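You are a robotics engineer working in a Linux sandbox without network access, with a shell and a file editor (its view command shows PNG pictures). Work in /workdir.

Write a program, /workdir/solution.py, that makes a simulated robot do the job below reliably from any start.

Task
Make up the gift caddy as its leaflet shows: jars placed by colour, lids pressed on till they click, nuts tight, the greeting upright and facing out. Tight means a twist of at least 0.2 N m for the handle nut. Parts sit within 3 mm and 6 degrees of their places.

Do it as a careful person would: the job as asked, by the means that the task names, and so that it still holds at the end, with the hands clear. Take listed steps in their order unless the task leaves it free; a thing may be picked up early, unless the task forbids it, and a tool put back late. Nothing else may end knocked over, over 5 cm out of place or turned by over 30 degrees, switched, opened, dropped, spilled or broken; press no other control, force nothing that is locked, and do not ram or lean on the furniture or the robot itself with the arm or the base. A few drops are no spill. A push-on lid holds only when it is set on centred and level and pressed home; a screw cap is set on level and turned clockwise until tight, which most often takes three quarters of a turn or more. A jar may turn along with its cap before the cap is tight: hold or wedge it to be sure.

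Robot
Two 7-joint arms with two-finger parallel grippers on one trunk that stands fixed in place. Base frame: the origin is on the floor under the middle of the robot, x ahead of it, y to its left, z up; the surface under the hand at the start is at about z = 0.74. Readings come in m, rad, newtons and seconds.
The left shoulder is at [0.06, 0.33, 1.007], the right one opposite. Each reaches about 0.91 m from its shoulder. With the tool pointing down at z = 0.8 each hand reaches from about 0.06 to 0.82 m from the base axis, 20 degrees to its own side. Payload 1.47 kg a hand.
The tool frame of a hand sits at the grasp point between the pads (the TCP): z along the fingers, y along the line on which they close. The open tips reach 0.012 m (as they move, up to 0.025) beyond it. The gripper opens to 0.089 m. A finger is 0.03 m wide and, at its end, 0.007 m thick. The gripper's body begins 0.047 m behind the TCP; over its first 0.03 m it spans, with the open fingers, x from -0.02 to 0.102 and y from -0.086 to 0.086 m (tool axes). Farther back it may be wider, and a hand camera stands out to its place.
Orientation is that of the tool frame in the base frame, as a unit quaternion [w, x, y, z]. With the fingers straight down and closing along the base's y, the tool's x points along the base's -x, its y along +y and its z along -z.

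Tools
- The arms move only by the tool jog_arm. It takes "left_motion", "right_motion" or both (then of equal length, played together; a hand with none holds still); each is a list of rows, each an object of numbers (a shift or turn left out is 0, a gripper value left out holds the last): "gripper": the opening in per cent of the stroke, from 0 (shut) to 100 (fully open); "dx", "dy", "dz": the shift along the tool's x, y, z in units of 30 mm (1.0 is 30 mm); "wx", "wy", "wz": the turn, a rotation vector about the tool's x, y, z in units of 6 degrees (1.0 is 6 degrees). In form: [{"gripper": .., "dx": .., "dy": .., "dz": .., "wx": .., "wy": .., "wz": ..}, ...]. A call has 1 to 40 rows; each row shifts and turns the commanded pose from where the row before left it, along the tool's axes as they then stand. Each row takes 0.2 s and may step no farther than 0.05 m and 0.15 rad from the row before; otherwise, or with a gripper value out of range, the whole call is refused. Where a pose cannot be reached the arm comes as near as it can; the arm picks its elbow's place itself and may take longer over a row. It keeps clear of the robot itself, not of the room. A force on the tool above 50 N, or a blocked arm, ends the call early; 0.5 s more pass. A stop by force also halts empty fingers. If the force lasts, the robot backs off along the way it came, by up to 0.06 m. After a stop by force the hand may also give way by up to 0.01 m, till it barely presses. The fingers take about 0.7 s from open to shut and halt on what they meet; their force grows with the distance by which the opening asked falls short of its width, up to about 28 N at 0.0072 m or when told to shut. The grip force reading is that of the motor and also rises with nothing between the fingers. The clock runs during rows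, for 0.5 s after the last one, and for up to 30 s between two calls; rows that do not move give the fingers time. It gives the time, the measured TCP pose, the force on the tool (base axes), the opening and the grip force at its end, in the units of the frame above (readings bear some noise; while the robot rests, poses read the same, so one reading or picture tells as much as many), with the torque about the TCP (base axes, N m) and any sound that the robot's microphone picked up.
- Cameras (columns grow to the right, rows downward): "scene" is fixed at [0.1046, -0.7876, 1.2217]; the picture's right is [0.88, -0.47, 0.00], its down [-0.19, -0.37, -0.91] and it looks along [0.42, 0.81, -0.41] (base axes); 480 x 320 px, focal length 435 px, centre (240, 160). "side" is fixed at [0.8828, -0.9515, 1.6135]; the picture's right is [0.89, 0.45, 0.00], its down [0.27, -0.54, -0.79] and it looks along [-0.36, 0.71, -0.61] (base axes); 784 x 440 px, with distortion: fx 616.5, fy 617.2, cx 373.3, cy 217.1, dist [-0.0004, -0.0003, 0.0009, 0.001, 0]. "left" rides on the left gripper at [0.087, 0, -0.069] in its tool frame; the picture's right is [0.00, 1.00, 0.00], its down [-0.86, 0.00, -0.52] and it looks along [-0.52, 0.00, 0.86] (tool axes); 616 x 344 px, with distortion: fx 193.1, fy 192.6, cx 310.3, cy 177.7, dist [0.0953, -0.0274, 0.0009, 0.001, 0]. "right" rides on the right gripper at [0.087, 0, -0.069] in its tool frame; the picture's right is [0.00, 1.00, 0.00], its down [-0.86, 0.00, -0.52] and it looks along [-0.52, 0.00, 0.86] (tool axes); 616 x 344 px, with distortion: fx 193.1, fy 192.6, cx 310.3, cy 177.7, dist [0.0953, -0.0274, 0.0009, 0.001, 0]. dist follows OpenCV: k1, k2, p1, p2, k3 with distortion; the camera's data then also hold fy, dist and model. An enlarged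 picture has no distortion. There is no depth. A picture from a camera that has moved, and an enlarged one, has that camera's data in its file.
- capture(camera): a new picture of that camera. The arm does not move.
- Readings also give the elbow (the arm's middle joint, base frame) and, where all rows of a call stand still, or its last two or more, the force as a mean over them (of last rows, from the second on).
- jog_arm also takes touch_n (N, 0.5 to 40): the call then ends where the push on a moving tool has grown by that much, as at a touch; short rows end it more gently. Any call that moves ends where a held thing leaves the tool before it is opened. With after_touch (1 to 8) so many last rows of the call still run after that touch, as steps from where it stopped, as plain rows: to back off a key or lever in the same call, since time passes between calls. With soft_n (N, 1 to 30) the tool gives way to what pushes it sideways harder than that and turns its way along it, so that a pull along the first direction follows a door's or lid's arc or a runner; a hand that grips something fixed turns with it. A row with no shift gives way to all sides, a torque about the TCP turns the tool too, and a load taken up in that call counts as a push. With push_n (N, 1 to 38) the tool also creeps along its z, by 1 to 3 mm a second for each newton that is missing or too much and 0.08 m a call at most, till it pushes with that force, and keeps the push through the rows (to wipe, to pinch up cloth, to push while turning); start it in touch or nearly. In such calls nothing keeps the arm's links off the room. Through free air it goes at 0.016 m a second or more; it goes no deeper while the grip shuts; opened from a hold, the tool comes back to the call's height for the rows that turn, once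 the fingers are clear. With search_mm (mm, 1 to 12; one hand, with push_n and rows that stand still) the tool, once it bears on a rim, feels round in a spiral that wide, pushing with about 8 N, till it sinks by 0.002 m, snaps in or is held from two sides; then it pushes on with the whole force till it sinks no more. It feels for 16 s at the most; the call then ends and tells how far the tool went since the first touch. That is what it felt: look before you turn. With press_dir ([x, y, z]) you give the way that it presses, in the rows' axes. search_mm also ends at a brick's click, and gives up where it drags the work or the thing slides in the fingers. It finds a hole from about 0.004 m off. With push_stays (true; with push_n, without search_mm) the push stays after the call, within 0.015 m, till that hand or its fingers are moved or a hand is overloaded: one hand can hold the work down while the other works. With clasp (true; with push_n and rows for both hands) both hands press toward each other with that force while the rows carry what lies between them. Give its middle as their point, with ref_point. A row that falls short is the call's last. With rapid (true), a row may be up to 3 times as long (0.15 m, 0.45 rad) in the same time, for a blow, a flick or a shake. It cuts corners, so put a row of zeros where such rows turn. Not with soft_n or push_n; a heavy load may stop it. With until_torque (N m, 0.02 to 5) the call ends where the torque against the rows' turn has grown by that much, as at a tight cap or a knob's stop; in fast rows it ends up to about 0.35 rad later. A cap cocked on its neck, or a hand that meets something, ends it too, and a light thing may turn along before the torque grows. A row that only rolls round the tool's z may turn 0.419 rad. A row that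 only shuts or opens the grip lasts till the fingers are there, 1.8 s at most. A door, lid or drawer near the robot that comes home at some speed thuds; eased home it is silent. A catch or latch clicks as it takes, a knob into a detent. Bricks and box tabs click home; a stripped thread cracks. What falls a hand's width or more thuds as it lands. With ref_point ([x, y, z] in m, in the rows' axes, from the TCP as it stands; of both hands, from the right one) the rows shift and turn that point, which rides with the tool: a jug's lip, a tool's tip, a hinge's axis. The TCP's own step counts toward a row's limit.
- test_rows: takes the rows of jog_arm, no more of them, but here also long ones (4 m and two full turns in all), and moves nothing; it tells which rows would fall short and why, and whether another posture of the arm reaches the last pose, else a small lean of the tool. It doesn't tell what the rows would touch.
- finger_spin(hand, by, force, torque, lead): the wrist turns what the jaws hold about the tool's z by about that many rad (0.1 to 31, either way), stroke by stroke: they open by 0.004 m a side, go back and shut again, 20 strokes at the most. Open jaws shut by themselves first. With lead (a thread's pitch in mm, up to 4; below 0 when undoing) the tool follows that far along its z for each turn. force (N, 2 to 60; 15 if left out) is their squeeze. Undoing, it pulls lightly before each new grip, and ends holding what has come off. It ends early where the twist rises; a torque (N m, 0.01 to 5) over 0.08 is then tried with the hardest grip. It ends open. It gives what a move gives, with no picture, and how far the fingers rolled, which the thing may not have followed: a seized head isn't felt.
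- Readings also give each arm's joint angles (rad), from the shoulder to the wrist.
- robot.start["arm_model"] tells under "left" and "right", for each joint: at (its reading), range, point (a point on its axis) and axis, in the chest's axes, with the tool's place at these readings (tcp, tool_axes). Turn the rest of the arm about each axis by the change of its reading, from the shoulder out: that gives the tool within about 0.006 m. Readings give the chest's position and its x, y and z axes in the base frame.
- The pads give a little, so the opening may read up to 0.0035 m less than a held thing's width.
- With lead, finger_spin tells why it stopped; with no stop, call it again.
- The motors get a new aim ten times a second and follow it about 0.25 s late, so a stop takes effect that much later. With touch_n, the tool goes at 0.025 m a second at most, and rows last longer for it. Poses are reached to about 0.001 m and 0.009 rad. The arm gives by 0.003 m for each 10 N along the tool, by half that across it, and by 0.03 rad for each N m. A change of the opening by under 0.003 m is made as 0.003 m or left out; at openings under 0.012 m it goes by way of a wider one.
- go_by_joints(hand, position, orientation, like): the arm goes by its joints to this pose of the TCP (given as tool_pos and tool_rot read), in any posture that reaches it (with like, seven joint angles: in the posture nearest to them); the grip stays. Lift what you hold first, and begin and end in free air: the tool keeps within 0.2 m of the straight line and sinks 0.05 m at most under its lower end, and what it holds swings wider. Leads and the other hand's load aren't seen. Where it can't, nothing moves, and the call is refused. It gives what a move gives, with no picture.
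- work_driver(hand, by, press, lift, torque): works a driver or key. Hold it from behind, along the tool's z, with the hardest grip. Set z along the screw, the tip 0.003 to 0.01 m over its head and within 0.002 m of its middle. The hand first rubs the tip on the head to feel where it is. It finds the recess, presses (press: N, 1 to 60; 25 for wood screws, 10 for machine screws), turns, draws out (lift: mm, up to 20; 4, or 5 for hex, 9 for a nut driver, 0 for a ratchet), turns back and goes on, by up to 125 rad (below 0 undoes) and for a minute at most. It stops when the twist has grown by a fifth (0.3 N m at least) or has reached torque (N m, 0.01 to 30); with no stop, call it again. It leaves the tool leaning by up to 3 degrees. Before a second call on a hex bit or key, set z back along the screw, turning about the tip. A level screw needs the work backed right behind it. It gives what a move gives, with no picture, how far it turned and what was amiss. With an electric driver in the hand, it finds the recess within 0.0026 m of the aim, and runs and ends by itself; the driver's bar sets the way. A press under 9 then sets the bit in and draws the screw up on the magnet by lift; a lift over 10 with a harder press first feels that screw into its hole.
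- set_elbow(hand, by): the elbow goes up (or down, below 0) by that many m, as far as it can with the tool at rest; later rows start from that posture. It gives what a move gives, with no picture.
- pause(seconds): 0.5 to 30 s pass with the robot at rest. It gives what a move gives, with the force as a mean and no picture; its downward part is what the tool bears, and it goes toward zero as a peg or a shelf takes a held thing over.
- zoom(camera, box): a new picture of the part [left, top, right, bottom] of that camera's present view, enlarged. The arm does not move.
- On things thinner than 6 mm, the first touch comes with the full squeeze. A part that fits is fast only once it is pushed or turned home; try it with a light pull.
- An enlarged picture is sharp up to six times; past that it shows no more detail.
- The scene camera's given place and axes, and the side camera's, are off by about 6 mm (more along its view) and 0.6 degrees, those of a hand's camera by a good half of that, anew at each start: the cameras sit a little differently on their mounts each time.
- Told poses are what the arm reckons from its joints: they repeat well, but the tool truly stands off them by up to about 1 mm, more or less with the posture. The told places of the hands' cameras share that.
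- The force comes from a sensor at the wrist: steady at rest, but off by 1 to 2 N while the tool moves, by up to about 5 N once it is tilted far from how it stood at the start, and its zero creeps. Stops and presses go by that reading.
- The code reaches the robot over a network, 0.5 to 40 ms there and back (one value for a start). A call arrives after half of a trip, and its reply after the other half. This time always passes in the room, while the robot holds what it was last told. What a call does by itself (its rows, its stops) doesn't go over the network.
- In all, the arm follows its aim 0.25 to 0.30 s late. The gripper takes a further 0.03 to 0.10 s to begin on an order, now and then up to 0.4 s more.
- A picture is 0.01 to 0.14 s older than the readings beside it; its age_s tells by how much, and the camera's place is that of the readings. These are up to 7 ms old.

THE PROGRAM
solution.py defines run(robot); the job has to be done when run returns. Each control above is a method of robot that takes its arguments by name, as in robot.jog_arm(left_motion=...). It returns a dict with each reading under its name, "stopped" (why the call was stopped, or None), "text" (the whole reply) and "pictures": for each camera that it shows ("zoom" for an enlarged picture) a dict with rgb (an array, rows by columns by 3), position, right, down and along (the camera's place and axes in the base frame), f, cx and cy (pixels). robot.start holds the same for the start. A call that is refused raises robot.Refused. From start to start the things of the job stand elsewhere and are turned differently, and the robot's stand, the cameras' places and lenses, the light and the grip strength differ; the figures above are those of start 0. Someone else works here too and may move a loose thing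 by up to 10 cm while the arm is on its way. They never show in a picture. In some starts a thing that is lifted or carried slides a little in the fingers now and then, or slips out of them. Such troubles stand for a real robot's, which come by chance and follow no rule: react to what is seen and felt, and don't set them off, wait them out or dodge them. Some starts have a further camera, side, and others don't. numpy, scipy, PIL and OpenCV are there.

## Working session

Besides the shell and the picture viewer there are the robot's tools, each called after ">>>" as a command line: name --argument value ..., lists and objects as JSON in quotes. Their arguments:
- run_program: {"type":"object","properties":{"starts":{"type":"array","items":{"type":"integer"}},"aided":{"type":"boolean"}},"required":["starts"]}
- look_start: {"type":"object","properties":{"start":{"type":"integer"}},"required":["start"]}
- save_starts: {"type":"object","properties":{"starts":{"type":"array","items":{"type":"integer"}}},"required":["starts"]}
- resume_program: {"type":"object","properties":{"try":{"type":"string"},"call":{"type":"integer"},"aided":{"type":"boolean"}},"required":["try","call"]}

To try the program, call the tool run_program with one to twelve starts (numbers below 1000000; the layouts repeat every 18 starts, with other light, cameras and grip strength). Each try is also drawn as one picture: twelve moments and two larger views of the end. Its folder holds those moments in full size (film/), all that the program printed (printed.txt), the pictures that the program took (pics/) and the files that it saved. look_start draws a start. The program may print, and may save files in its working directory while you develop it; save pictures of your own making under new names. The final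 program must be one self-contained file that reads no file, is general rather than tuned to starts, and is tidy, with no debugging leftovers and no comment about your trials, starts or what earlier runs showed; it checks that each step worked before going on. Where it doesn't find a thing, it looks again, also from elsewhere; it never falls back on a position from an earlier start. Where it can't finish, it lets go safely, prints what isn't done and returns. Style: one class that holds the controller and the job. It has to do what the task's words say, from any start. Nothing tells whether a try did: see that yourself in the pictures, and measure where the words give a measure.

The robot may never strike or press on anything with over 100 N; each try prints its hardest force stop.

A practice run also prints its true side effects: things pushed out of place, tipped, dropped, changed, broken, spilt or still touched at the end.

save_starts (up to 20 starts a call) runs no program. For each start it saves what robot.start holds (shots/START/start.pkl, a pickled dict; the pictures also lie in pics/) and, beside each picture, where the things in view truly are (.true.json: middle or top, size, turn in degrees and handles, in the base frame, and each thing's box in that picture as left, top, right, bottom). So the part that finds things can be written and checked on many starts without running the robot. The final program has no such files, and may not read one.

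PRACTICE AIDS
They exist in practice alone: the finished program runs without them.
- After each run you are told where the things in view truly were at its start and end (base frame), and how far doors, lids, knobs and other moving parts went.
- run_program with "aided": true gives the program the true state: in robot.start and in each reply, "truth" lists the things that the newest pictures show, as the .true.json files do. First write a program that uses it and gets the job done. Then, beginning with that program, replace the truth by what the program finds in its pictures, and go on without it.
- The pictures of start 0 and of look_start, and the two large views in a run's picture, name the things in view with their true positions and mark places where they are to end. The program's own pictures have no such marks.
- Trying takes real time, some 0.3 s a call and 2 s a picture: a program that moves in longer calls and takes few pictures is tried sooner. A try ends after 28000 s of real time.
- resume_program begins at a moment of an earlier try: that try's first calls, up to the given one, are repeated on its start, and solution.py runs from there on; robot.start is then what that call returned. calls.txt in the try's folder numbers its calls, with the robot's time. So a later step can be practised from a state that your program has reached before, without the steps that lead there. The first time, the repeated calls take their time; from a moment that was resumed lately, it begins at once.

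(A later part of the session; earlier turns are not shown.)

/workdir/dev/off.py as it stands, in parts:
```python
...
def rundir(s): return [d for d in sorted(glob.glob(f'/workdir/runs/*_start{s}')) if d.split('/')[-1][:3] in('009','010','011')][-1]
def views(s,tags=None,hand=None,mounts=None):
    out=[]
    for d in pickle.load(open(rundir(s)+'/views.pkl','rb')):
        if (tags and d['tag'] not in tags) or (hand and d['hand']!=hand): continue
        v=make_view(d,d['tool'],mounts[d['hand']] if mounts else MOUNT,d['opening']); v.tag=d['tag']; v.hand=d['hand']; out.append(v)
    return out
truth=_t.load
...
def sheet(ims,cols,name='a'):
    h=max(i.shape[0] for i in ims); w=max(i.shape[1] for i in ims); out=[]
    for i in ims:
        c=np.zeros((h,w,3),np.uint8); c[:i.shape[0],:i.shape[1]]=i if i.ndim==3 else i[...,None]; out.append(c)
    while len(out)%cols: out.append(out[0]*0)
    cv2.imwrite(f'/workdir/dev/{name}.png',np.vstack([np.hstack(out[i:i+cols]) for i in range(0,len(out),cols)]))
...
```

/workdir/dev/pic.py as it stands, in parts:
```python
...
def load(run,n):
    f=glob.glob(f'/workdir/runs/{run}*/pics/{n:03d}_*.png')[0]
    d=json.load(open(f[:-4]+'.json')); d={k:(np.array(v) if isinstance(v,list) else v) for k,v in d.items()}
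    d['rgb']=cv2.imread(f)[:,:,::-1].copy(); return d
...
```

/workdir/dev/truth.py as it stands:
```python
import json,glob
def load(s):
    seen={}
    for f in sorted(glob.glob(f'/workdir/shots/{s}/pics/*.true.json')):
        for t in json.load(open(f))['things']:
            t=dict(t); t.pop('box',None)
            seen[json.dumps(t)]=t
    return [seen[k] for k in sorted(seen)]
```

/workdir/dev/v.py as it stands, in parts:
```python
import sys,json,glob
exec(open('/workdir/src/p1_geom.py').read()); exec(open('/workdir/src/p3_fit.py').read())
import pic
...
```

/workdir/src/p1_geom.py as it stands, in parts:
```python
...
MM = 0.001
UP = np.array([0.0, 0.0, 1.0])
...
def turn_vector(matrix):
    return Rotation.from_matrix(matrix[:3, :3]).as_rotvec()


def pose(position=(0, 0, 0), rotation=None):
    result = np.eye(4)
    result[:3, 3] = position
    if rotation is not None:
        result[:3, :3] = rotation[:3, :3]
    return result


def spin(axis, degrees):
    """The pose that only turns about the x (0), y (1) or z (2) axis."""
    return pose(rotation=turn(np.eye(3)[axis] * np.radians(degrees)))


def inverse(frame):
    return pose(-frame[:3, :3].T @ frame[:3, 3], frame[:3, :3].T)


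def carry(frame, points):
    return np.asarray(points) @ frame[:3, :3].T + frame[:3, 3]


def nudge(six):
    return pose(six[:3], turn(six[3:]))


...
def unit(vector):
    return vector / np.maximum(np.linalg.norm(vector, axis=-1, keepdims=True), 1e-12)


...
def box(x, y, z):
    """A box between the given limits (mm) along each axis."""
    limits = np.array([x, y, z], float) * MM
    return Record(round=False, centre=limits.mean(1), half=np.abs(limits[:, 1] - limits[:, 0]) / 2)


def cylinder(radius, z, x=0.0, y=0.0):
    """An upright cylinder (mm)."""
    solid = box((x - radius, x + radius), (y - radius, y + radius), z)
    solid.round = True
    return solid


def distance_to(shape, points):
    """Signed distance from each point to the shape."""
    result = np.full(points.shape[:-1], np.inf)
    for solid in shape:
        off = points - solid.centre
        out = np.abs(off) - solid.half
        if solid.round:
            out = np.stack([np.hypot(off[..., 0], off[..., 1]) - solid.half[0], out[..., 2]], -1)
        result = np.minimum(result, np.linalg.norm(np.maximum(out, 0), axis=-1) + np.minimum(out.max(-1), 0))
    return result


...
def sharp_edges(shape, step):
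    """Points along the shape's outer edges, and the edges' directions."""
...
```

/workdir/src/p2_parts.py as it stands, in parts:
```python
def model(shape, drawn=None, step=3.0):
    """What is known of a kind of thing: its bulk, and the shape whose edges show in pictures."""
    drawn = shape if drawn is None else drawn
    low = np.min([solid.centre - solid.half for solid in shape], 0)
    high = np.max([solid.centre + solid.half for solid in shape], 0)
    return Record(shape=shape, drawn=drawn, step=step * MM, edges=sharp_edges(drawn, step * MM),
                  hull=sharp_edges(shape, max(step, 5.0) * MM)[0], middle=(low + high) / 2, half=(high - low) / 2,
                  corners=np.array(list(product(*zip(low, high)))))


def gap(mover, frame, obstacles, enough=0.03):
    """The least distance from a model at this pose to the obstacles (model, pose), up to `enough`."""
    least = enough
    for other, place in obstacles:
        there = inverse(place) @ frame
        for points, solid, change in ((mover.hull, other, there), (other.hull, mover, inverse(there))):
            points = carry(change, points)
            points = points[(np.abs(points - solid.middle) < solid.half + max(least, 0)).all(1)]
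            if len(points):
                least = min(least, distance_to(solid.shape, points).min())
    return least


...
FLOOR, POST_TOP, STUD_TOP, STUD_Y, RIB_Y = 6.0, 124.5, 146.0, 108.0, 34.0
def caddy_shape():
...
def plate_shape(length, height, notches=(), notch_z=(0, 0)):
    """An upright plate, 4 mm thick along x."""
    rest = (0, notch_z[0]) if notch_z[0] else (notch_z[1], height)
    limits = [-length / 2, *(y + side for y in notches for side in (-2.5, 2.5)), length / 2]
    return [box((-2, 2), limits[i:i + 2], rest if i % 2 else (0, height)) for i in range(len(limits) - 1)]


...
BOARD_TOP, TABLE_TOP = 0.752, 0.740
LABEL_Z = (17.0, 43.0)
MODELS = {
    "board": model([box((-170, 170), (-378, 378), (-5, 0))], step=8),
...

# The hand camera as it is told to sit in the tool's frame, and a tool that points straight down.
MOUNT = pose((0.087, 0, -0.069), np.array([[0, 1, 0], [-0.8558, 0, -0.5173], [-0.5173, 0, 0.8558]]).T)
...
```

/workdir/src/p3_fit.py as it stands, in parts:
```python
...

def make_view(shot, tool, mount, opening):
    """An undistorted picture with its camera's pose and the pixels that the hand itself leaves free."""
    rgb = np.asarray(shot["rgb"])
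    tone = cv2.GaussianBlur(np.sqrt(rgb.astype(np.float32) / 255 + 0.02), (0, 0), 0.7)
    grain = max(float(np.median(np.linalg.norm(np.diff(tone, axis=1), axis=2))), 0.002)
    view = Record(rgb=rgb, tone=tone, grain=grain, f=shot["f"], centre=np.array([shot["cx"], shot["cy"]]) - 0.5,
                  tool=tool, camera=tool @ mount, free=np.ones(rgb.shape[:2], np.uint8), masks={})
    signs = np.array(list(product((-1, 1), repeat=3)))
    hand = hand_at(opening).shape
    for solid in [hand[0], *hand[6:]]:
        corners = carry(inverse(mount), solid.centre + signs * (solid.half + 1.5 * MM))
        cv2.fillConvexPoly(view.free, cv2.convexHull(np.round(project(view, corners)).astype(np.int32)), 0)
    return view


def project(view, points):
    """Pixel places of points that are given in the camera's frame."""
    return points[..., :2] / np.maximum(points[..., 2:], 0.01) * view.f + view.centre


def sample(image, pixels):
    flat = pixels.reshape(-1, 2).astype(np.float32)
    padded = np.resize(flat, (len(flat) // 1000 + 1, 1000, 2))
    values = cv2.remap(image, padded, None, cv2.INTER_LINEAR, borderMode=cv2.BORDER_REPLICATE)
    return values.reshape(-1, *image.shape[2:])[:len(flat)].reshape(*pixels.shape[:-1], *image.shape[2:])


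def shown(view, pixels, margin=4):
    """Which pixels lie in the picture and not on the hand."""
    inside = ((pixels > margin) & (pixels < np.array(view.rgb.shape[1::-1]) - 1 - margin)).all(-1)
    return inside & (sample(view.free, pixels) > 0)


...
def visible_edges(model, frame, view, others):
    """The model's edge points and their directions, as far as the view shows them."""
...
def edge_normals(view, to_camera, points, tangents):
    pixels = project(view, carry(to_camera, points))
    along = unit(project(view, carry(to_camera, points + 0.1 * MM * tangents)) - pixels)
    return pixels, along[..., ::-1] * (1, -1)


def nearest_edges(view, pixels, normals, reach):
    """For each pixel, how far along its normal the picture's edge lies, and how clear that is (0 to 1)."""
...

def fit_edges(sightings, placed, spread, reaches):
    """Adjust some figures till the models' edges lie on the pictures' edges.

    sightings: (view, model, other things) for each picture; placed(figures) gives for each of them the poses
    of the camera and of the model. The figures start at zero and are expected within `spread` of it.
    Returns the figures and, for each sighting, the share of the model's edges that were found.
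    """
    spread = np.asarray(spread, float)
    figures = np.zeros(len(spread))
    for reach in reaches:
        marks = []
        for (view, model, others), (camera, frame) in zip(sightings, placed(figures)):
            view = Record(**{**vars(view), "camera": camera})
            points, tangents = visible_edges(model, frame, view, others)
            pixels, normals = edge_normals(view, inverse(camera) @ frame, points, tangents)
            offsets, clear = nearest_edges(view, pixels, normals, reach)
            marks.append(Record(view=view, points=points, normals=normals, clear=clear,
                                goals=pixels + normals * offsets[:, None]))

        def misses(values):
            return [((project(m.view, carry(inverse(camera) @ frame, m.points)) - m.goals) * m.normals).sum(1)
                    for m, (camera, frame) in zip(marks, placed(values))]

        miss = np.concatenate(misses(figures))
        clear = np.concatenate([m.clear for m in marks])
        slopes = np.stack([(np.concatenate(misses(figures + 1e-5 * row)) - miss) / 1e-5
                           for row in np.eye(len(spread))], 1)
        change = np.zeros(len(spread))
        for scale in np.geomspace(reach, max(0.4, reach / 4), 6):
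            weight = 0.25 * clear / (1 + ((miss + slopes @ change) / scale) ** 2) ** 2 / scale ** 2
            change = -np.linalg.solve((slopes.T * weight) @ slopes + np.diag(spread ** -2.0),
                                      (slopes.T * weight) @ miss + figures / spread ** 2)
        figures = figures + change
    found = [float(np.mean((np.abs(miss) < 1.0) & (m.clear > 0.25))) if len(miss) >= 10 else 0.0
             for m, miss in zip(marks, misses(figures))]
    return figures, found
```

View /workdir/dev/a.png

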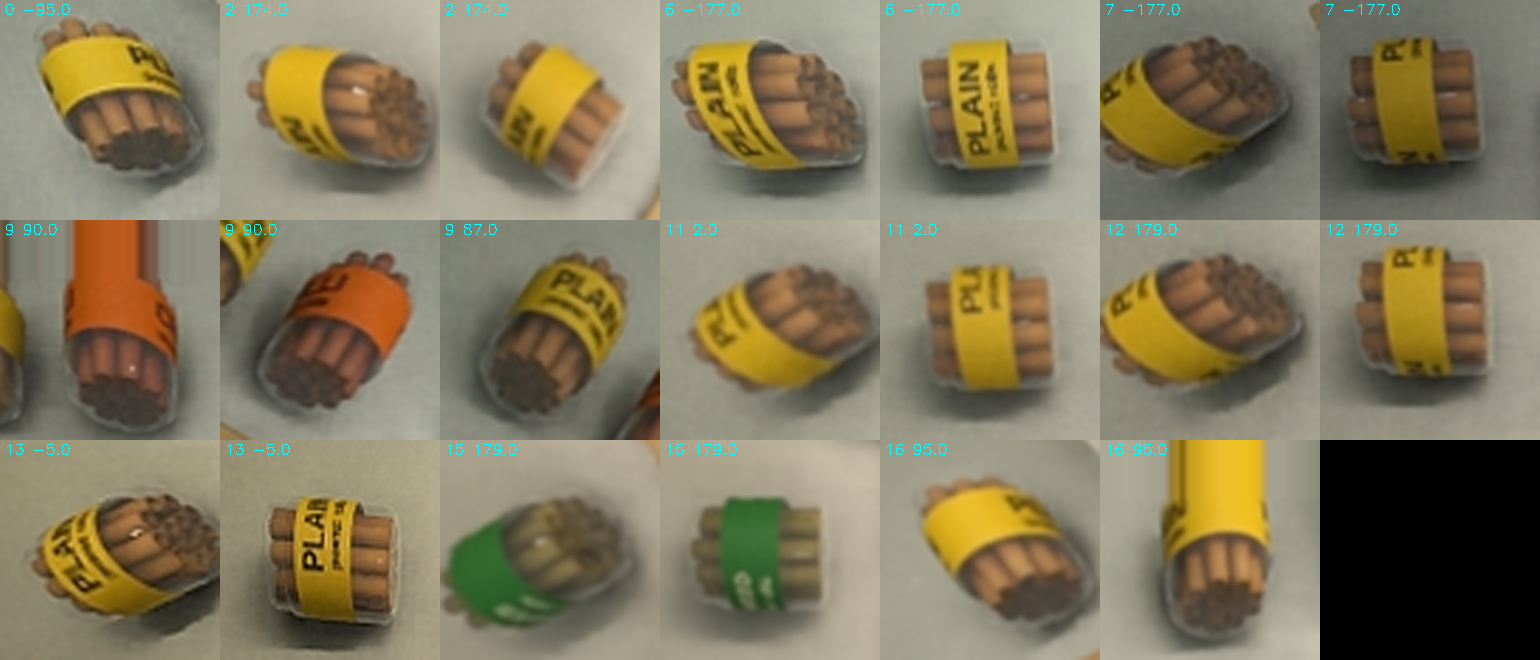

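```bash
cd /workdir; python3 - <<'E'
s=open('src/p1_geom.py').read()
s=s.replace('''def model(shape, drawn=None, step=3.0):
    """What is known of a kind of thing: its bulk, and the shape whose edges show in pictures."""
    drawn = shape if drawn is None else drawn
    low = np.min([solid.centre - solid.half for solid in shape], 0)
    high = np.max([solid.centre + solid.half for solid in shape], 0)
    return Record(shape=shape, drawn=drawn, step=step * MM, edges=sharp_edges(drawn, step * MM),
                  hull=sharp_edges(shape, max(step, 5.0) * MM)[0], middle=(low + high) / 2, half=(high - low) / 2,
                  corners=np.array(list(product(*zip(low, high)))))
''','''def spots(solid, counts, ends=True):
    """Points spread over a solid's faces, and the faces' normals there."""
    rows = [((np.arange(count) + 0.5) / count * 2 - 1) * (1 - 0.15 / count) / (1 - 1 / count) * 0.9 if count > 1 else [0]
            for count in counts]
    if solid.round:
        ring = [np.array([np.cos(a), np.sin(a), 0]) for a in np.linspace(0, 2 * np.pi, counts[0], endpoint=False)]
        found = [(out + z * UP, out) for out in ring for z in rows[2]]
        found += [(r * out + side * UP, side * UP) for out in ring for r in (0.5, 0.85) for side in (-1, 1) if ends]
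    else:
        found = [(np.insert(place, axis, side), side * np.eye(3)[axis]) for axis in range(3) for side in (-1, 1)
                 for place in product(*(row for i, row in enumerate(rows) if i != axis))]
    points, normals = map(np.array, zip(*found))
    return solid.centre + points * solid.half, normals


def model(shape, drawn=None, step=3.0, **more):
    """What is known of a kind of thing: its bulk, and the shape whose edges show in pictures."""
    drawn = shape if drawn is None else drawn
    low = np.min([solid.centre - solid.half for solid in shape], 0)
    high = np.max([solid.centre + solid.half for solid in shape], 0)
    return Record(shape=shape, drawn=drawn, step=step * MM, edges=sharp_edges(drawn, step * MM),
                  hull=sharp_edges(shape, max(step, 5.0) * MM)[0], middle=(low + high) / 2, half=(high - low) / 2,
                  corners=np.array(list(product(*zip(low, high)))), **more)
''')
s=s.replace('''    rows = [((np.arange(count) + 0.5) / count * 2 - 1) * (1 - 0.15 / count) / (1 - 1 / count) * 0.9 if count > 1 else [0]
            for count in counts]
''','''    rows = [np.linspace(-1, 1, count) * (1 - 1.5 * MM / half) * (count > 1) for count, half in zip(counts, solid.half)]
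''')
open('src/p1_geom.py','w').write(s)
s=open('src/p2_parts.py').read()
a=s.index('MODELS = {'); b=s.index('# The hand camera as')
s=s[:a]+'''

def plain(solid, counts, colour, step):
    return model([solid], step=step, colour=colour, spots=spots(solid, counts))


def jar_model(colour):
    label = cylinder(26.1, LABEL_Z)
    return model([cylinder(26, (0, 48)), cylinder(24.3, (48, 60))], [label], 1.5,
                 colour=colour, spots=spots(label, (18, 1, 4), ends=False))


def plate_model(length, height, colour, *notches):
    return model(plate_shape(length, height, *notches), step=1.5, colour=colour,
                 spots=spots(box((-2, 2), (-length / 2, length / 2), (0, height)), (1, 6, 4)))


JARS = ("yellow jar", "green jar", "orange jar")
PLATES = ("short divider", "long divider", "plaque")
MODELS = {
    "board": plain(box((-170, 170), (-378, 378), (-12, 0)), (5, 9, 1), "warm", 8),
    "caddy": model(caddy_shape(), step=2.5, colour="brown", spots=spots(box((-73, 73), (-112, 112), (0, 36)), (5, 7, 2))),
    "short divider": plate_model(132.6, 36, "warm", [0], (18, 36)),
    "long divider": plate_model(198, 36, "warm", [-RIB_Y, RIB_Y], (0, 18.5)),
    "plaque": plate_model(70, 44, "red"),
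    **{kind: jar_model(kind.split()[0]) for kind in JARS},
    "lid": plain(cylinder(27, (0, 14)), (12, 1, 1), "red", 1.5),
    "bar": plain(box((-12, 12), (-121, 121), (0, 12)), (3, 11, 1), "brown", 1.5),
    "nut": plain(cylinder(14, (0, 14)), (10, 1, 2), "brass", 1.0),
}

# Hue (degrees) and saturation of each colour, after the white balance.
COLOURS = {"warm": ((-30, 65), (0.2, 1)), "brown": ((-15, 23), (0.13, 0.7)), "red": ((-30, 7), (0.22, 1)),
           "brass": ((35, 64), (0.55, 1)), "yellow": ((36, 50), (0.68, 1)), "orange": ((14, 27), (0.76, 1)),
           "green": ((75, 150), (0.28, 1))}

'''+s[b:]
open('src/p2_parts.py','w').write(s)
s=open('src/p3_fit.py').read()
a=s.index('def fit_edges')
s=s[:a]+'''def fit_edges(sightings, placed, spread, reaches):
    """Adjust some figures till the models' edges lie on the pictures' edges.

    sightings: (view, model, other things) for each picture; placed(figures) gives for each of them the poses
    of the camera and of the model. The figures start at zero and are expected within `spread` of it; each
    round looks for edges within its reach (mm).
    Returns the figures and, for each sighting, the share of the model's edges that were found.
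    """
    spread = np.asarray(spread, float)
    figures = np.zeros(len(spread))
    for reach in reaches:
        marks = []
        for (view, model, others), (camera, frame) in zip(sightings, placed(figures)):
            view = Record(**{**vars(view), "camera": camera})
            points, tangents = visible_edges(model, frame, view, others)
            pixels, normals = edge_normals(view, inverse(camera) @ frame, points, tangents)
            per_mm = view.f * MM / max(carry(inverse(camera) @ frame, model.middle)[2], 0.05)
            fine = max(1.0, 0.3 * per_mm)
            offsets, clear = nearest_edges(view, pixels, normals, max(fine, reach * per_mm))
            marks.append(Record(view=view, points=points, normals=normals / fine, clear=clear,
                                goals=pixels + normals * offsets[:, None],
                                reach=np.full(len(points), max(1.0, reach * per_mm / fine))))

        def misses(values):
            return [((project(m.view, carry(inverse(camera) @ frame, m.points)) - m.goals) * m.normals).sum(1)
                    for m, (camera, frame) in zip(marks, placed(values))]

        miss = np.concatenate(misses(figures))
        clear, reach = np.concatenate([m.clear for m in marks]), np.concatenate([m.reach for m in marks])
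        slopes = np.stack([(np.concatenate(misses(figures + 1e-5 * row)) - miss) / 1e-5
                           for row in np.eye(len(spread))], 1)
        change = np.zeros(len(spread))
        for scale in np.geomspace(reach, np.maximum(0.4, reach / 4), 6) if len(miss) else ():
            weight = 0.25 * clear / (1 + ((miss + slopes @ change) / scale) ** 2) ** 2 / scale ** 2
            change = -np.linalg.solve((slopes.T * weight) @ slopes + np.diag(spread ** -2.0),
                                      (slopes.T * weight) @ miss + figures / spread ** 2)
        figures = figures + change
    found = [np.mean((np.abs(miss) < 1.0) & (m.clear > 0.25)) if len(miss) >= 10 else np.nan
             for m, miss in zip(marks, misses(figures))]
    return figures, np.array(found)


def fit_pose(model, frame, views, others, shift, twist, reaches=(4, 3, 2, 1, 0.5), axes=None):
    """The pose near the given one that suits the views best, and the share of its edges that were found.

    It is expected within `shift` (mm) along and `twist` (degrees) about each of the base's or the given axes.
    """
    pivot = pose(carry(frame, model.middle), axes)

    def moved(figures):
        return pivot @ nudge(figures) @ inverse(pivot) @ frame

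    figures, found = fit_edges([(view, model, others) for view in views],
                               lambda values: [(view.camera, moved(values)) for view in views],
                               np.r_[np.array(shift) * MM, np.radians(twist)], reaches)
    return moved(figures), 0.0 if np.isnan(found).all() else float(np.nanmean(found))


'''
s=s.replace("def make_view(shot, tool, mount, opening):","def make_view(shot, tool, mount, opening, gains):").replace("masks={})","gains=gains, tints={})")
open('src/p3_fit.py','w').write(s)
E
cat > src/p4_find.py <<'E'
# ---------------------------------------------------------------- finding things by their colours

def white_balance(rgb):
    """Gains for red, green and blue that make the grey parts of the picture neutral."""
    pixels = np.asarray(rgb)[::2, ::2].reshape(-1, 3).astype(np.float32)
    pixels = pixels[(pixels.min(1) > 60) & (pixels.max(1) < 245)]
    gains = np.ones(3, np.float32)
    for tolerance in (0.25, 0.15, 0.1, 0.07):
        balanced = pixels * gains
        grey = pixels[balanced.min(1) > (1 - tolerance) * balanced.max(1)]
        if len(grey) > 100:
            gains = 1 / np.median(grey / grey.mean(1, keepdims=True), 0)
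    return gains


def tint(view, colour):
    """A mask of the pixels that have the colour."""
    if colour not in view.tints:
        balanced = cv2.GaussianBlur(view.rgb.astype(np.float32), (0, 0), 0.8) * view.gains / 255
        hue, saturation, value = cv2.split(cv2.cvtColor(balanced, cv2.COLOR_RGB2HSV))
        (first, last), (least, most) = COLOURS[colour]
        mask = ((hue - first) % 360 < last - first) & (saturation >= least) & (saturation <= most) & (value > 0.07)
        view.tints[colour] = cv2.GaussianBlur(mask.astype(np.float32), (0, 0), 0.8)
    return view.tints[colour]


def blinded(view, others):
    """The view without the pixels that the other things take up."""
    free = view.free.copy()
    for other, frame in others:
        for solid in other.shape:
            corners = carry(inverse(view.camera) @ frame, rim(solid, 2 * MM))
            if corners[:, 2].min() > 0.02:
                cv2.fillConvexPoly(free, cv2.convexHull(np.round(project(view, corners)).astype(np.int32)), 0)
    return Record(**{**vars(view), "free": free})


def agreement(model, frames, views):
    """For each pose, the share of the model's surface that the views show in its colour."""
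    frames = np.asarray(frames)
    hits, seen = np.zeros(len(frames)), np.zeros(len(frames))
    for view in views:
        change = (inverse(view.camera) @ frames).astype(np.float32)
        points, normals = (part.astype(np.float32) @ change[:, :3, :3].transpose(0, 2, 1) for part in model.spots)
        points += change[:, None, :3, 3]
        pixels = project(view, points)
        weight = np.clip(-(normals * unit(points)).sum(2) - 0.15, 0, 1) * shown(view, pixels, 1) * (points[..., 2] > 0.02)
        hits += (weight * sample(tint(view, model.colour), pixels)).sum(1)
        seen += weight.sum(1)
    return hits / (seen + 0.012 * len(model.spots[0]))


def seeds(model, views, middle, reach, step):
    """Places on a grid round the middle, at the middle's height, where the views show the model's colour."""
    offsets = np.mgrid[-reach:reach:step, -reach:reach:step].reshape(2, -1).T
    places = middle + np.c_[offsets, np.zeros(len(offsets))]
    hits, seen = np.zeros(len(places)), np.zeros(len(places))
    for view in views:
        local = carry(inverse(view.camera), places)
        pixels = project(view, local)
        width = int(view.f * min(model.half[0], 0.026) / np.linalg.norm(view.camera[:3, 3] - middle)) * 2 + 1
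        weight = shown(view, pixels, 1) & (local[:, 2] > 0.02)
        hits += weight * sample(cv2.blur(tint(view, model.colour) * view.free, (width, width)), pixels)
        seen += weight
    return places[hits > 0.12 * seen]


def climb(model, frame, views, step, angle):
    """Slide and turn the pose on its support till its colour agrees best. Returns it with its agreement."""
    for _ in range(5):
        middle = carry(frame, model.middle)
        tries = [pose(middle + (x, y, 0)) @ spin(2, turned) @ pose(-middle) @ frame
                 for x, y, turned in product((0, -step, step), (0, -step, step), (0, -angle, angle) if angle else (0,))]
        scores = agreement(model, tries, views)
        frame, step, angle = tries[scores.argmax()], step * 0.6, angle * 0.6
    return frame, scores.max()


def best_pose(model, views, places, attitudes, step, angle, support):
    """The pose that agrees best, of the given attitudes with the middle over one of the places."""
    if not len(places):
        return None, 0.0
    frames = []
    for attitude in attitudes:
        turned = np.tile(attitude, (len(places), 1, 1))
        turned[:, :2, 3] = places[:, :2] - carry(attitude, model.middle)[:2]
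        turned[:, 2, 3] += support(places)
        frames.append(turned)
    frames = np.vstack(frames)
    scores = np.concatenate([agreement(model, frames[i:i + 3000], views) for i in range(0, len(frames), 3000)])
    return climb(model, frames[scores.argmax()], views, step, angle)


E
python3 - <<'E'
s=open('/workdir/src/p1_geom.py').read()
s=s.replace('''def distance_to(shape''','''def rim(solid, margin):
    """Points whose convex hull is the solid with a margin round it."""
    signs = np.array(list(product((-1, 1), repeat=3)), float)
    if solid.round:
        signs = np.array([(np.cos(a), np.sin(a), z) for a in np.radians(range(0, 360, 20)) for z in (-1, 1)])
    return solid.centre + signs * (solid.half + margin)


def distance_to(shape''',1)
open('/workdir/src/p1_geom.py','w').write(s)
s=open('/workdir/src/p3_fit.py').read()
s=s.replace("    signs = np.array(list(product((-1, 1), repeat=3)))\n","").replace("solid.centre + signs * (solid.half + 1.5 * MM)","rim(solid, 1.5 * MM)")
open('/workdir/src/p3_fit.py','w').write(s)
s=open('/workdir/dev/off.py').read()
s=s.replace("    out=[]\n    for d in pickle.load(open(rundir(s)+'/views.pkl','rb')):","    out=[]; D=pickle.load(open(rundir(s)+'/views.pkl','rb')); G={d['hand']:white_balance(d['rgb']) for d in D if d['tag']=='wide'}\n    for d in D:").replace("d['opening']);","d['opening'],G[d['hand']]);")
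s+='''
def true_caddy(s):
    t=[t for t in truth(s) if 'caddy' in t['name']][0]
    return pose(np.array(t['centre'])-[0,0,.073])@spin(2,t['yaw']+90)@pose((.0045,0,0))
def err(a,b):
    d=inverse(b)@a; return np.r_[(a[:3,3]-b[:3,3])*1e3,np.degrees(turn_vector(d))].round(1)
np.set_printoptions(suppress=True,linewidth=200)
'''
open('/workdir/dev/off.py','w').write(s)
E
cd dev; cat > t.py <<'E'
from off import *
for s in range(18):
    t0=time.time(); vs=views(s,['wide']); T=truth(s)
    m=MODELS['board']; flat=lambda p:BOARD_TOP
    b,sc=best_pose(m,vs,seeds(m,vs,np.array([.55,.05,.752]),.3,.012),[spin(2,a) for a in range(-15,16,5)],.012,3,flat)
    b2,f=fit_pose(m,b,vs,[],(10,10,1),(.01,.01,2),(8,6,4,2,2))
    O=np.array([t for t in T if t['name']=='long divider'][0]['centre'])+[-.127,.26,0]; O[2]=.752
    t1=time.time(); m=MODELS['caddy']
    c,sc2=best_pose(m,vs,seeds(m,vs,b2[:3,3]+[0,0,.02],.35,.012),[spin(2,a) for a in range(0,180,10)],.01,5,flat)
    r=[fit_pose(m,c@spin(2,a),vs,[],(10,10,1),(.01,.01,3),(6,4,3,2,2)) for a in (0,180)]
    c2=max(r,key=lambda x:x[1])[0]
    print(s,'board',err(b,pose(O))[[0,1,5]],round(sc,2),err(b2,pose(O))[[0,1,2,5]],round(f,2),'caddy',err(c,true_caddy(s))[[0,1,5]],round(sc2,2),err(c2,true_caddy(s))[[0,1,2,5]],[round(x[1],2) for x in r],round(t1-t0,1),round(time.time()-t1,1))
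E
python3 t.py
```

```text
Traceback (most recent call last):
  File "/workdir/dev/t.py", line 1, in <module>
    from off import *
  File "/workdir/dev/off.py", line 4, in <module>
    for _f in sorted(glob.glob('/workdir/src/p*.py')): exec(compile(open(_f).read(),_f,'exec'))
                                                       ~~~~^^^^^^^^^^^^^^^^^^^^^^^^^^^^^^^^^^^^
  File "/workdir/src/p2_parts.py", line 98, in <module>
    "board": plain(box((-170, 170), (-378, 378), (-12, 0)), (5, 9, 1), "warm", 8),
             ~~~~~^^^^^^^^^^^^^^^^^^^^^^^^^^^^^^^^^^^^^^^^^^^^^^^^^^^^^^^^^^^^^^^
  File "/workdir/src/p2_parts.py", line 81, in plain
    return model([solid], step=step, colour=colour, spots=spots(solid, counts))
                                                          ^^^^^
NameError: name 'spots' is not defined
```

```bash
cd /workdir; grep -n "^def model" src/*.py; python3 - <<'E'
import re
for f in ('src/p1_geom.py','src/p2_parts.py'):
    s=open(f).read()
    if 'def model(' not in s: continue
    a=s.index('def model('); b=s.index('def gap(') if 'def gap(' in s else len(s)
    s=s[:a]+'''def spots(solid, counts, ends=True):
    """Points spread over a solid's faces, and the faces' normals there."""
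    rows = [np.linspace(-1, 1, count) * (1 - 1.5 * MM / half) * (count > 1) for count, half in zip(counts, solid.half)]
    if solid.round:
        ring = [np.array([np.cos(a), np.sin(a), 0]) for a in np.linspace(0, 2 * np.pi, counts[0], endpoint=False)]
        found = [(out + z * UP, out) for out in ring for z in rows[2]]
        found += [(r * out + side * UP, side * UP) for out in ring for r in (0.5, 0.88) for side in (-1, 1) if ends]
    else:
        found = [(np.insert(place, axis, side), side * np.eye(3)[axis]) for axis in range(3) for side in (-1, 1)
                 for place in product(*(row for i, row in enumerate(rows) if i != axis))]
    points, normals = map(np.array, zip(*found))
    return solid.centre + points * solid.half, normals


def model(shape, drawn=None, step=3.0, **more):
    """What is known of a kind of thing: its bulk, and the shape whose edges show in pictures."""
    drawn = shape if drawn is None else drawn
    low = np.min([solid.centre - solid.half for solid in shape], 0)
    high = np.max([solid.centre + solid.half for solid in shape], 0)
    return Record(shape=shape, drawn=drawn, step=step * MM, edges=sharp_edges(drawn, step * MM),
                  hull=sharp_edges(shape, max(step, 5.0) * MM)[0], middle=(low + high) / 2, half=(high - low) / 2,
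                  corners=np.array(list(product(*zip(low, high)))), **more)


'''+s[b:]
    open(f,'w').write(s)
E
cd dev; python3 t.py
```

```text
src/p2_parts.py:1:def model(shape, drawn=None, step=3.0):
0 board [ 78.4 -26.7   0. ] 0.83 [ 80.1 -26.4  -0.4   0.3] 0.25 caddy [-63.6  12.5  90. ] 0.7 [-61.8  16.2  -0.8  90.8] [0.23, 0.22] 0.4 0.6
1 board [66.5 52.3 -1.5] 0.92 [68.2 54.7  0.1 -1.5] 0.37 caddy [-2.2 27.2 -0.1] 0.68 [   0.4   26.2   -2.2 -179.7] [0.52, 0.54] 0.3 0.5
2 board [-12.4  26.    5.6] 0.82 [-13.9  20.    0.    5.1] 0.32 caddy [-61.5   2.2  86.2] 0.7 [-61.6   4.7   0.6  88.5] [0.29, 0.29] 0.4 0.6
3 board [-33.3 -65.2  -5.6] 0.81 [-31.3 -62.   -0.1  -5.1] 0.23 caddy [-0.8 34.9  1.4] 0.7 [-2.3 32.9  0.9  1.1] [0.42, 0.41] 0.3 0.5
4 board [ -2.  -76.4   0. ] 0.85 [  8.3 -68.8  -0.9   0.1] 0.49 caddy [  5.5 -25.1   1.4] 0.67 [  5.5 -26.2  -0.    1.4] [0.45, 0.43] 0.4 0.5
5 board [-74.  -55.6 -15.3] 0.84 [-74.7 -51.9   0.  -14.8] 0.31 caddy [-53.6   2.3  91.6] 0.73 [-52.7   4.2   0.3  93.6] [0.29, 0.28] 0.4 0.5
6 board [ 62.2 -84.3  -1.5] 0.8 [ 63.9 -83.6  -0.1  -1.1] 0.34 caddy [-65.5  -2.2  88.8] 0.71 [-63.6  -5.3   0.1 -90.6] [0.26, 0.27] 0.3 0.6
7 board [ 66.  -47.5  -1.2] 0.81 [ 61.6 -49.5  -0.4  -1.8] 0.23 caddy [  8.9 -27.1   5. ] 0.68 [   3.5  -26.9    0.2 -177.8] [0.36, 0.44] 0.4 0.6
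8 board [71.6 -0.2  1.8] 0.84 [64.4 -3.9  0.   1.1] 0.33 caddy [ 0.3  5.2 -0.7] 0.7 [-1.5 -0.4 -2.3  0.2] [0.81, 0.78] 0.4 0.6
9 board [ 69.  -33.6   2.6] 0.83 [ 68.4 -34.6  -0.2   1.2] 0.27 caddy [-62.6 -10.8  90. ] 0.72 [-61.4  -9.8   0.3  89.9] [0.22, 0.21] 0.4 0.6
10 board [70.1  2.1 -0.7] 0.82 [69.7  1.3  0.7  0.6] 0.26 caddy [  6.1 -25.7   5. ] 0.69 [   1.4  -22.9    0.4 -178.3] [0.36, 0.42] 0.4 0.6
11 board [ 68.7 -18.    0. ] 0.82 [ 68.4 -16.9   0.1  -0.1] 0.25 caddy [  2.1 -18.9   0.7] 0.66 [  3.7 -19.1  -3.    0.5] [0.43, 0.39] 0.4 0.6
12 board [  8.6 -74.7   0.4] 0.82 [  5.5 -77.5  -0.4   0.7] 0.41 caddy [ 7.3 -1.4  0.4] 0.71 [ 6.3 -2.5  0.2  0.1] [0.67, 0.66] 0.4 0.6
13 board [29.2 -6.   4.4] 0.8 [35.9 -3.2  0.2  5.6] 0.31 caddy [ -9.6 -26.5  89.4] 0.67 [ -9.9 -29.2  -0.9 -90.4] [0.31, 0.31] 0.4 0.6
14 board [-32.1 -67.9  -4.6] 0.82 [-29.6 -70.2   0.   -4.5] 0.34 caddy [ 0.6 -0.4  0.6] 0.76 [ 0.9 -1.2  3.5  0.2] [0.82, 0.81] 0.4 0.6
15 board [-1.   3.1  0.4] 0.89 [0.7 0.8 1.5 0.3] 0.56 caddy [-18.2   1.6  -0.1] 0.75 [ -15.3   -0.4    2.5 -179.9] [0.46, 0.5] 0.4 0.6
16 board [ 75.7 -52.6  -0.5] 0.81 [ 75.4 -50.4  -0.2   0.4] 0.3 caddy [-47.6   0.4 106.6] 0.69 [-48.1   0.3  -0.3 106.1] [0.27, 0.26] 0.4 0.7
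17 board [ 73.4 -87.9   0. ] 0.91 [ 78.  -90.4  -0.1   0.5] 0.19 caddy [ 27.4 -28.6   2. ] 0.67 [ 23.2 -21.8   0.2   0.8] [0.23, 0.21] 0.4 0.5
```

```bash
cd /workdir/dev; cat > t2.py <<'E'
from off import *
ims=[]
for s in map(int,sys.argv[1].split(',')):
  for v in views(s,sys.argv[2].split(','))[:int(sys.argv[3])]:
    im=(v.rgb[...,::-1]*v.gains[::-1]).clip(0,255).astype(np.uint8); ims.append(im)
    for grp in (('warm','brown','red'),('green','yellow','orange')):
        ims.append((np.dstack([tint(v,c) for c in grp])*255*(.4+.6*v.free[...,None])).astype(np.uint8))
sheet(ims,3)
E
python3 t2.py 0,9 wide 2
```

```text
(no output)
```

View /workdir/dev/a.png

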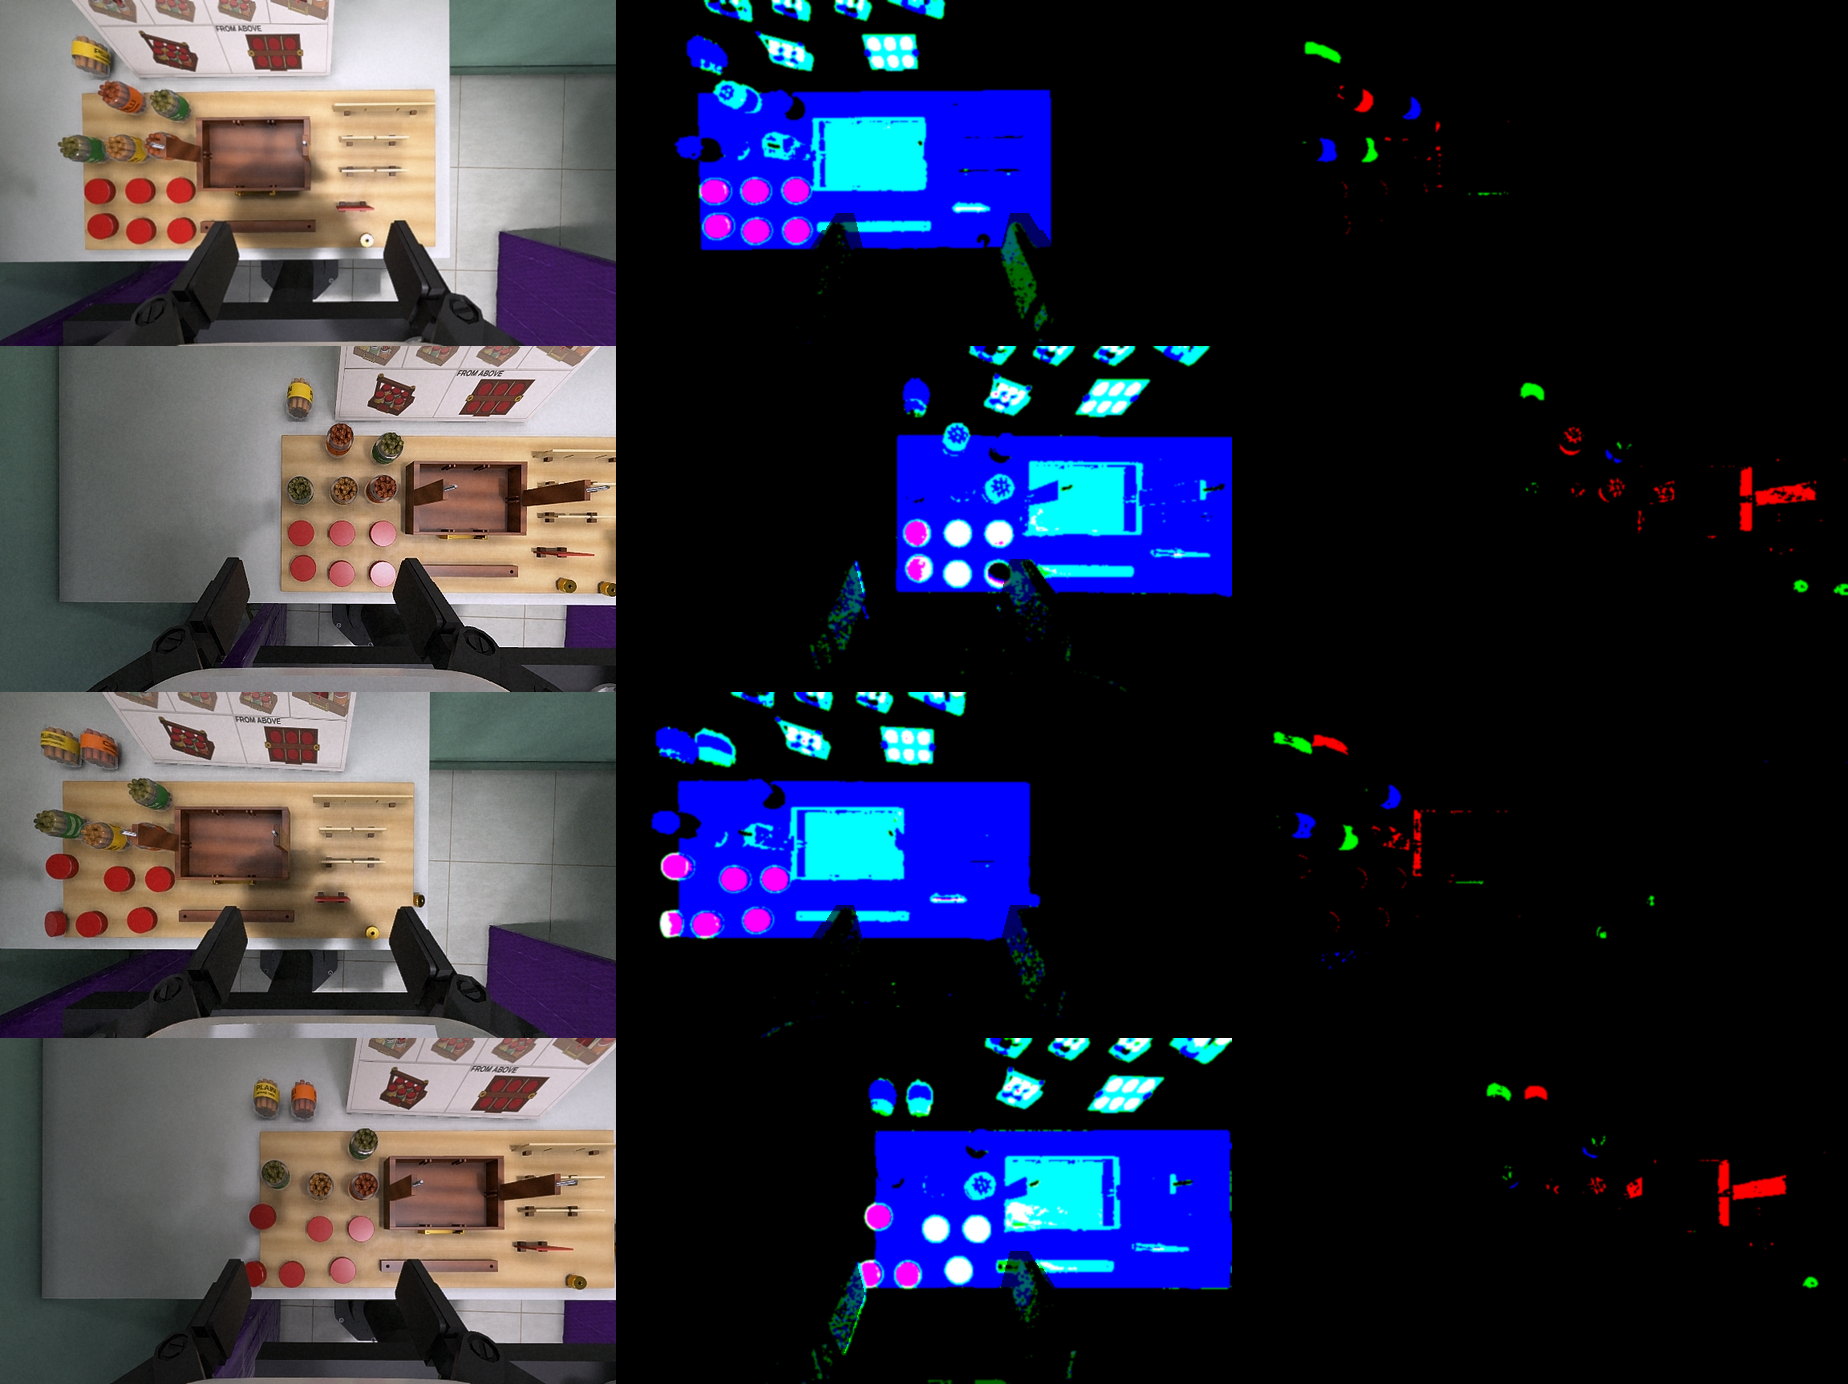

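```bash
cd /workdir; python3 - <<'E'
s=open('src/p2_parts.py').read()
a=s.index('def spots('); b=s.index('def model(')
s=s[:a]+'''def spots(solid, counts, margin=0.0):
    """Points on a solid's faces with their normals, and points that show beside it, `margin` mm off its sides.

    Each row holds a point, the direction from which it is seen best, and 1 on the solid or -1 beside it.
    Without a margin the solid is a sleeve with no ends.
    """
    rows = [(np.arange(count) + 0.5) / count * 2 - 1 for count in counts]
    if solid.round:
        ring = [np.array([np.cos(a), np.sin(a), 0]) for a in np.pi * rows[0]]
        faces = [(out + z * UP, out) for out in ring for z in rows[2]]
        faces += [(r * out + side * UP, side * UP) for out in ring for r in (0.45, 0.8) for side in (-1, 1) if margin]
    else:
        faces = [(np.insert(place, axis, side), side * np.eye(3)[axis]) for axis in range(3) for side in (-1, 1)
                 for place in product(*(row for i, row in enumerate(rows) if i != axis))]
    found = [(*(solid.centre + place * solid.half), *normal, 1) for place, normal in faces]
    for (place, normal), side in product(faces, (-1, 1)):
        if margin and not normal[2]:
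            beside = solid.centre + np.r_[place[:2], side] * solid.half + normal * margin * MM
            found.append((*beside, *unit(0.4 * UP - side * normal), -1))
    return np.unique(np.array(found, np.float32), axis=0)


'''+s[b:]
a=s.index('def plain('); b=s.index('# The hand camera as')
s=s[:a]+'''def plain(solid, counts, margin, colour, step):
    return model([solid], step=step, colour=colour, spots=spots(solid, counts, margin))


def jar_model(colour):
    label = cylinder(26.1, LABEL_Z)
    return model([cylinder(26, (0, 48)), cylinder(24.3, (48, 60))], [label], 1.5,
                 colour=colour, spots=spots(label, (18, 1, 4)))


JARS = ("yellow jar", "green jar", "orange jar")
PLATES = ("short divider", "long divider", "plaque")
MODELS = {
    "board": plain(box((-170, 170), (-378, 378), (-12, 0)), (6, 12, 1), 12, "warm", 8),
    "caddy": model(caddy_shape(), step=2.5, colour="brown",
                   spots=spots(box((-73, 73), (-112, 112), (0, 36)), (7, 10, 1), 9)),
    "short divider": model(plate_shape(132.6, 36, [0], (18, 36)), step=1.5),
    "long divider": model(plate_shape(198, 36, [-RIB_Y, RIB_Y], (0, 18.5)), step=1.5),
    "plaque": model(plate_shape(70, 44), step=1.5),
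    **{kind: jar_model(kind.split()[0]) for kind in JARS},
    "lid": plain(cylinder(27, (0, 14)), (12, 1, 1), 5, "red", 1.5),
    "bar": plain(box((-12, 12), (-121, 121), (0, 12)), (2, 14, 1), 6, "brown", 1.5),
    "nut": plain(cylinder(14, (0, 14)), (10, 1, 2), 4, "brass", 1.0),
}

# The ranges of hue (degrees) and saturation that make up each colour, after the white balance.
COLOURS = {
    "warm": [(-30, 65, 0.2, 1)],
    "brown": [(-20, 23, 0.12, 0.62), (8, 25, 0.62, 1)],
    "red": [(-30, 7, 0.3, 1), (-45, -2, 0.08, 0.3)],
    "brass": [(35, 64, 0.55, 1)],
    "yellow": [(36, 50, 0.68, 1)],
    "orange": [(14, 27, 0.76, 1)],
    "green": [(75, 150, 0.28, 1)],
}

'''+s[b:]
open('src/p2_parts.py','w').write(s)
s=open('src/p4_find.py').read()
a=s.index('def tint('); b=s.index('def blinded(')
s=s[:a]+'''def tint(view, colour, blur=1):
    """A mask of the pixels that have the colour, blurred by so many pixels."""
    if (colour, blur) not in view.tints:
        balanced = cv2.GaussianBlur(view.rgb.astype(np.float32), (0, 0), 0.8) * view.gains / 255
        hue, saturation, value = cv2.split(cv2.cvtColor(balanced, cv2.COLOR_RGB2HSV))
        mask = np.any([((hue - first) % 360 < last - first) & (saturation >= least) & (saturation <= most)
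                       for first, last, least, most in COLOURS[colour]], 0) & (value > 0.06)
        view.tints[colour, blur] = cv2.GaussianBlur(mask.astype(np.float32), (0, 0), blur)
    return view.tints[colour, blur]


'''+s[b:]
a=s.index('def agreement('); b=s.index('def seeds(')
s=s[:a]+'''def agreement(model, frames, views, blur):
    """For each pose, how much more the views show the model's colour on it than beside it (-1 to 1)."""
    frames = np.asarray(frames)
    sides = np.stack([model.spots[:, 6] > 0, model.spots[:, 6] < 0], 1).astype(np.float32)
    hits, seen = np.zeros((2, len(frames), 2))
    for view in views:
        change = (inverse(view.camera) @ frames).astype(np.float32)
        points, normals = (model.spots[:, i:i + 3] @ change[:, :3, :3].transpose(0, 2, 1) for i in (0, 3))
        points += change[:, None, :3, 3]
        pixels = project(view, points)
        weight = np.clip(-(normals * unit(points)).sum(2) - 0.15, 0, 1) * shown(view, pixels, 1) * (points[..., 2] > 0.02)
        width = np.clip(round(blur * view.f / np.linalg.norm(change[:, :3, 3], axis=1).mean()), 1, 12)
        hits += weight * sample(tint(view, model.colour, int(width)), pixels) @ sides
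        seen += weight @ sides
    return hits / (seen + 0.015 * sides.sum(0) + 1e-6) @ (1, -0.7)


'''+s[b:]
s=s.replace("scores = agreement(model, tries, views)","scores = agreement(model, tries, views, step / 3)").replace("agreement(model, frames[i:i + 3000], views)","agreement(model, frames[i:i + 3000], views, step / 2)")
open('src/p4_find.py','w').write(s)
E
cd dev; python3 t.py
```

```text
0 board [8.  2.1 0. ] 0.95 [ 5.6  2.7 -0.8 -0.2] 0.55 caddy [ 2.9 -1.4  0.4] 0.92 [ 3.6  1.4  2.3 -0.2] [0.59, 0.56] 0.7 1.1
1 board [ 5.8 -1.6 -2.2] 0.88 [ 1.2 -3.4 -1.9  0.3] 0.83 caddy [ 1.7 -2.9 -3. ] 0.86 [ 0.9 -1.8 -2.6  0.3] [0.91, 0.88] 0.6 0.8
2 board [-3.   6.3  0. ] 0.91 [ 0.6  6.4 -1.5 -0. ] 0.56 caddy [ 1.4 -0.8 -0.6] 0.92 [-0.6 -0.1 -1.8  0. ] [0.85, 0.82] 0.7 1.0
3 board [ 0.8  2.  -1.8] 0.87 [-0.3 -3.9  0.7 -0.3] 0.57 caddy [2.3 1.6 0. ] 0.9 [-1.5  2.1  4.3 -0.4] [0.72, 0.67] 0.6 0.9
4 board [10.6  7.6 -1.4] 0.86 [ 8.4 -0.9 -1.5  0. ] 0.68 caddy [ 4.3 -0.8 -1.2] 0.91 [ 4.6  0.6 -3.4  0.2] [0.72, 0.7] 0.7 1.0
5 board [11. -6.  0.] 0.87 [ 6.9 -2.7  0.5  0.2] 0.53 caddy [ 1.2 -5.7 -0.3] 0.94 [ 4.4 -3.7 -2.4 -0. ] [0.73, 0.67] 0.7 1.1
6 board [4.1 2.7 1.1] 0.92 [ 3.   1.6 -0.5  0.1] 0.62 caddy [-0.4 -7.6  1.1] 0.9 [ 0.8 -0.6  1.5  0.2] [0.73, 0.71] 0.6 1.0
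7 board [ 2.6  8.6 -1.1] 0.92 [ 3.3  2.6 -1.2 -0.1] 0.63 caddy [ 3.8 -1.8 -0.8] 0.93 [ 0.5  1.9 -1.4 -0.1] [0.85, 0.81] 0.6 1.0
8 board [ 5.4 28.3 -0.4] 0.86 [-0.4 27.7 -1.6  0.4] 0.58 caddy [ 1.8 -4.3 -0.4] 0.92 [-1.5 -0.4 -2.3  0.2] [0.81, 0.78] 0.7 0.9
9 board [  7.4 -12.3   0.4] 0.89 [ 1.6 -5.3  0.2  0.1] 0.46 caddy [ 1.4 -6.1 -1.4] 0.9 [  -0.7   -7.2   -0.8 -179.7] [0.73, 0.73] 0.7 1.0
10 board [ 2.7  8.6 -0.7] 0.87 [ 1.1  0.8 -0.4  0. ] 0.6 caddy [ 1.6 -0.9 -1.1] 0.91 [-1.4  2.9  2.   0. ] [0.75, 0.71] 0.6 0.9
11 board [1.5 6.  0.3] 0.94 [ 4.6 -0.7 -1.1  0.5] 0.66 caddy [-1.8 -6.7 -1.8] 0.91 [ 2.7 -2.5 -2.7 -0.3] [0.64, 0.58] 0.6 1.0
12 board [ 4.4 14.2  0. ] 0.9 [ 5.   6.6 -0.8  0.5] 0.58 caddy [ 6.3 -1.7  0.2] 0.91 [ 6.3 -2.5  0.2  0.1] [0.67, 0.66] 0.6 0.9
13 board [ 2.1 -8.8 -1.8] 0.92 [-1.1 -3.4 -0.9 -0.7] 0.65 caddy [-4.3 -5.7 -3.8] 0.9 [-1.4 -2.9 -3.1 -0.4] [0.8, 0.79] 0.6 0.9
14 board [ 1.4 -5.   1.4] 0.91 [ 2.  -2.6  1.3  0.2] 0.71 caddy [2.6 0.  0.4] 0.89 [ 0.9 -1.2  3.5  0.2] [0.82, 0.81] 0.7 1.1
15 board [ 0.   6.  -0.4] 0.89 [0.7 0.8 1.5 0.3] 0.56 caddy [ 1.1  0.9 -1.1] 0.89 [-1.4 -0.4  2.6  0.3] [0.77, 0.74] 0.7 1.0
16 board [ 4.   7.3 -0.6] 0.96 [ 3.6  0.  -1.1  0.2] 0.46 caddy [   1.9    0.1 -179.2] 0.92 [-0.3  2.9  3.8  0.5] [0.63, 0.66] 0.6 1.1
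17 board [-9.   1.8 -0.4] 0.86 [-1.7  0.5 -0.6  0.3] 0.58 caddy [ 3.  -3.1  0.9] 0.9 [-2.5 -2.2 -1.8 -0.1] [0.68, 0.67] 0.6 0.8
```

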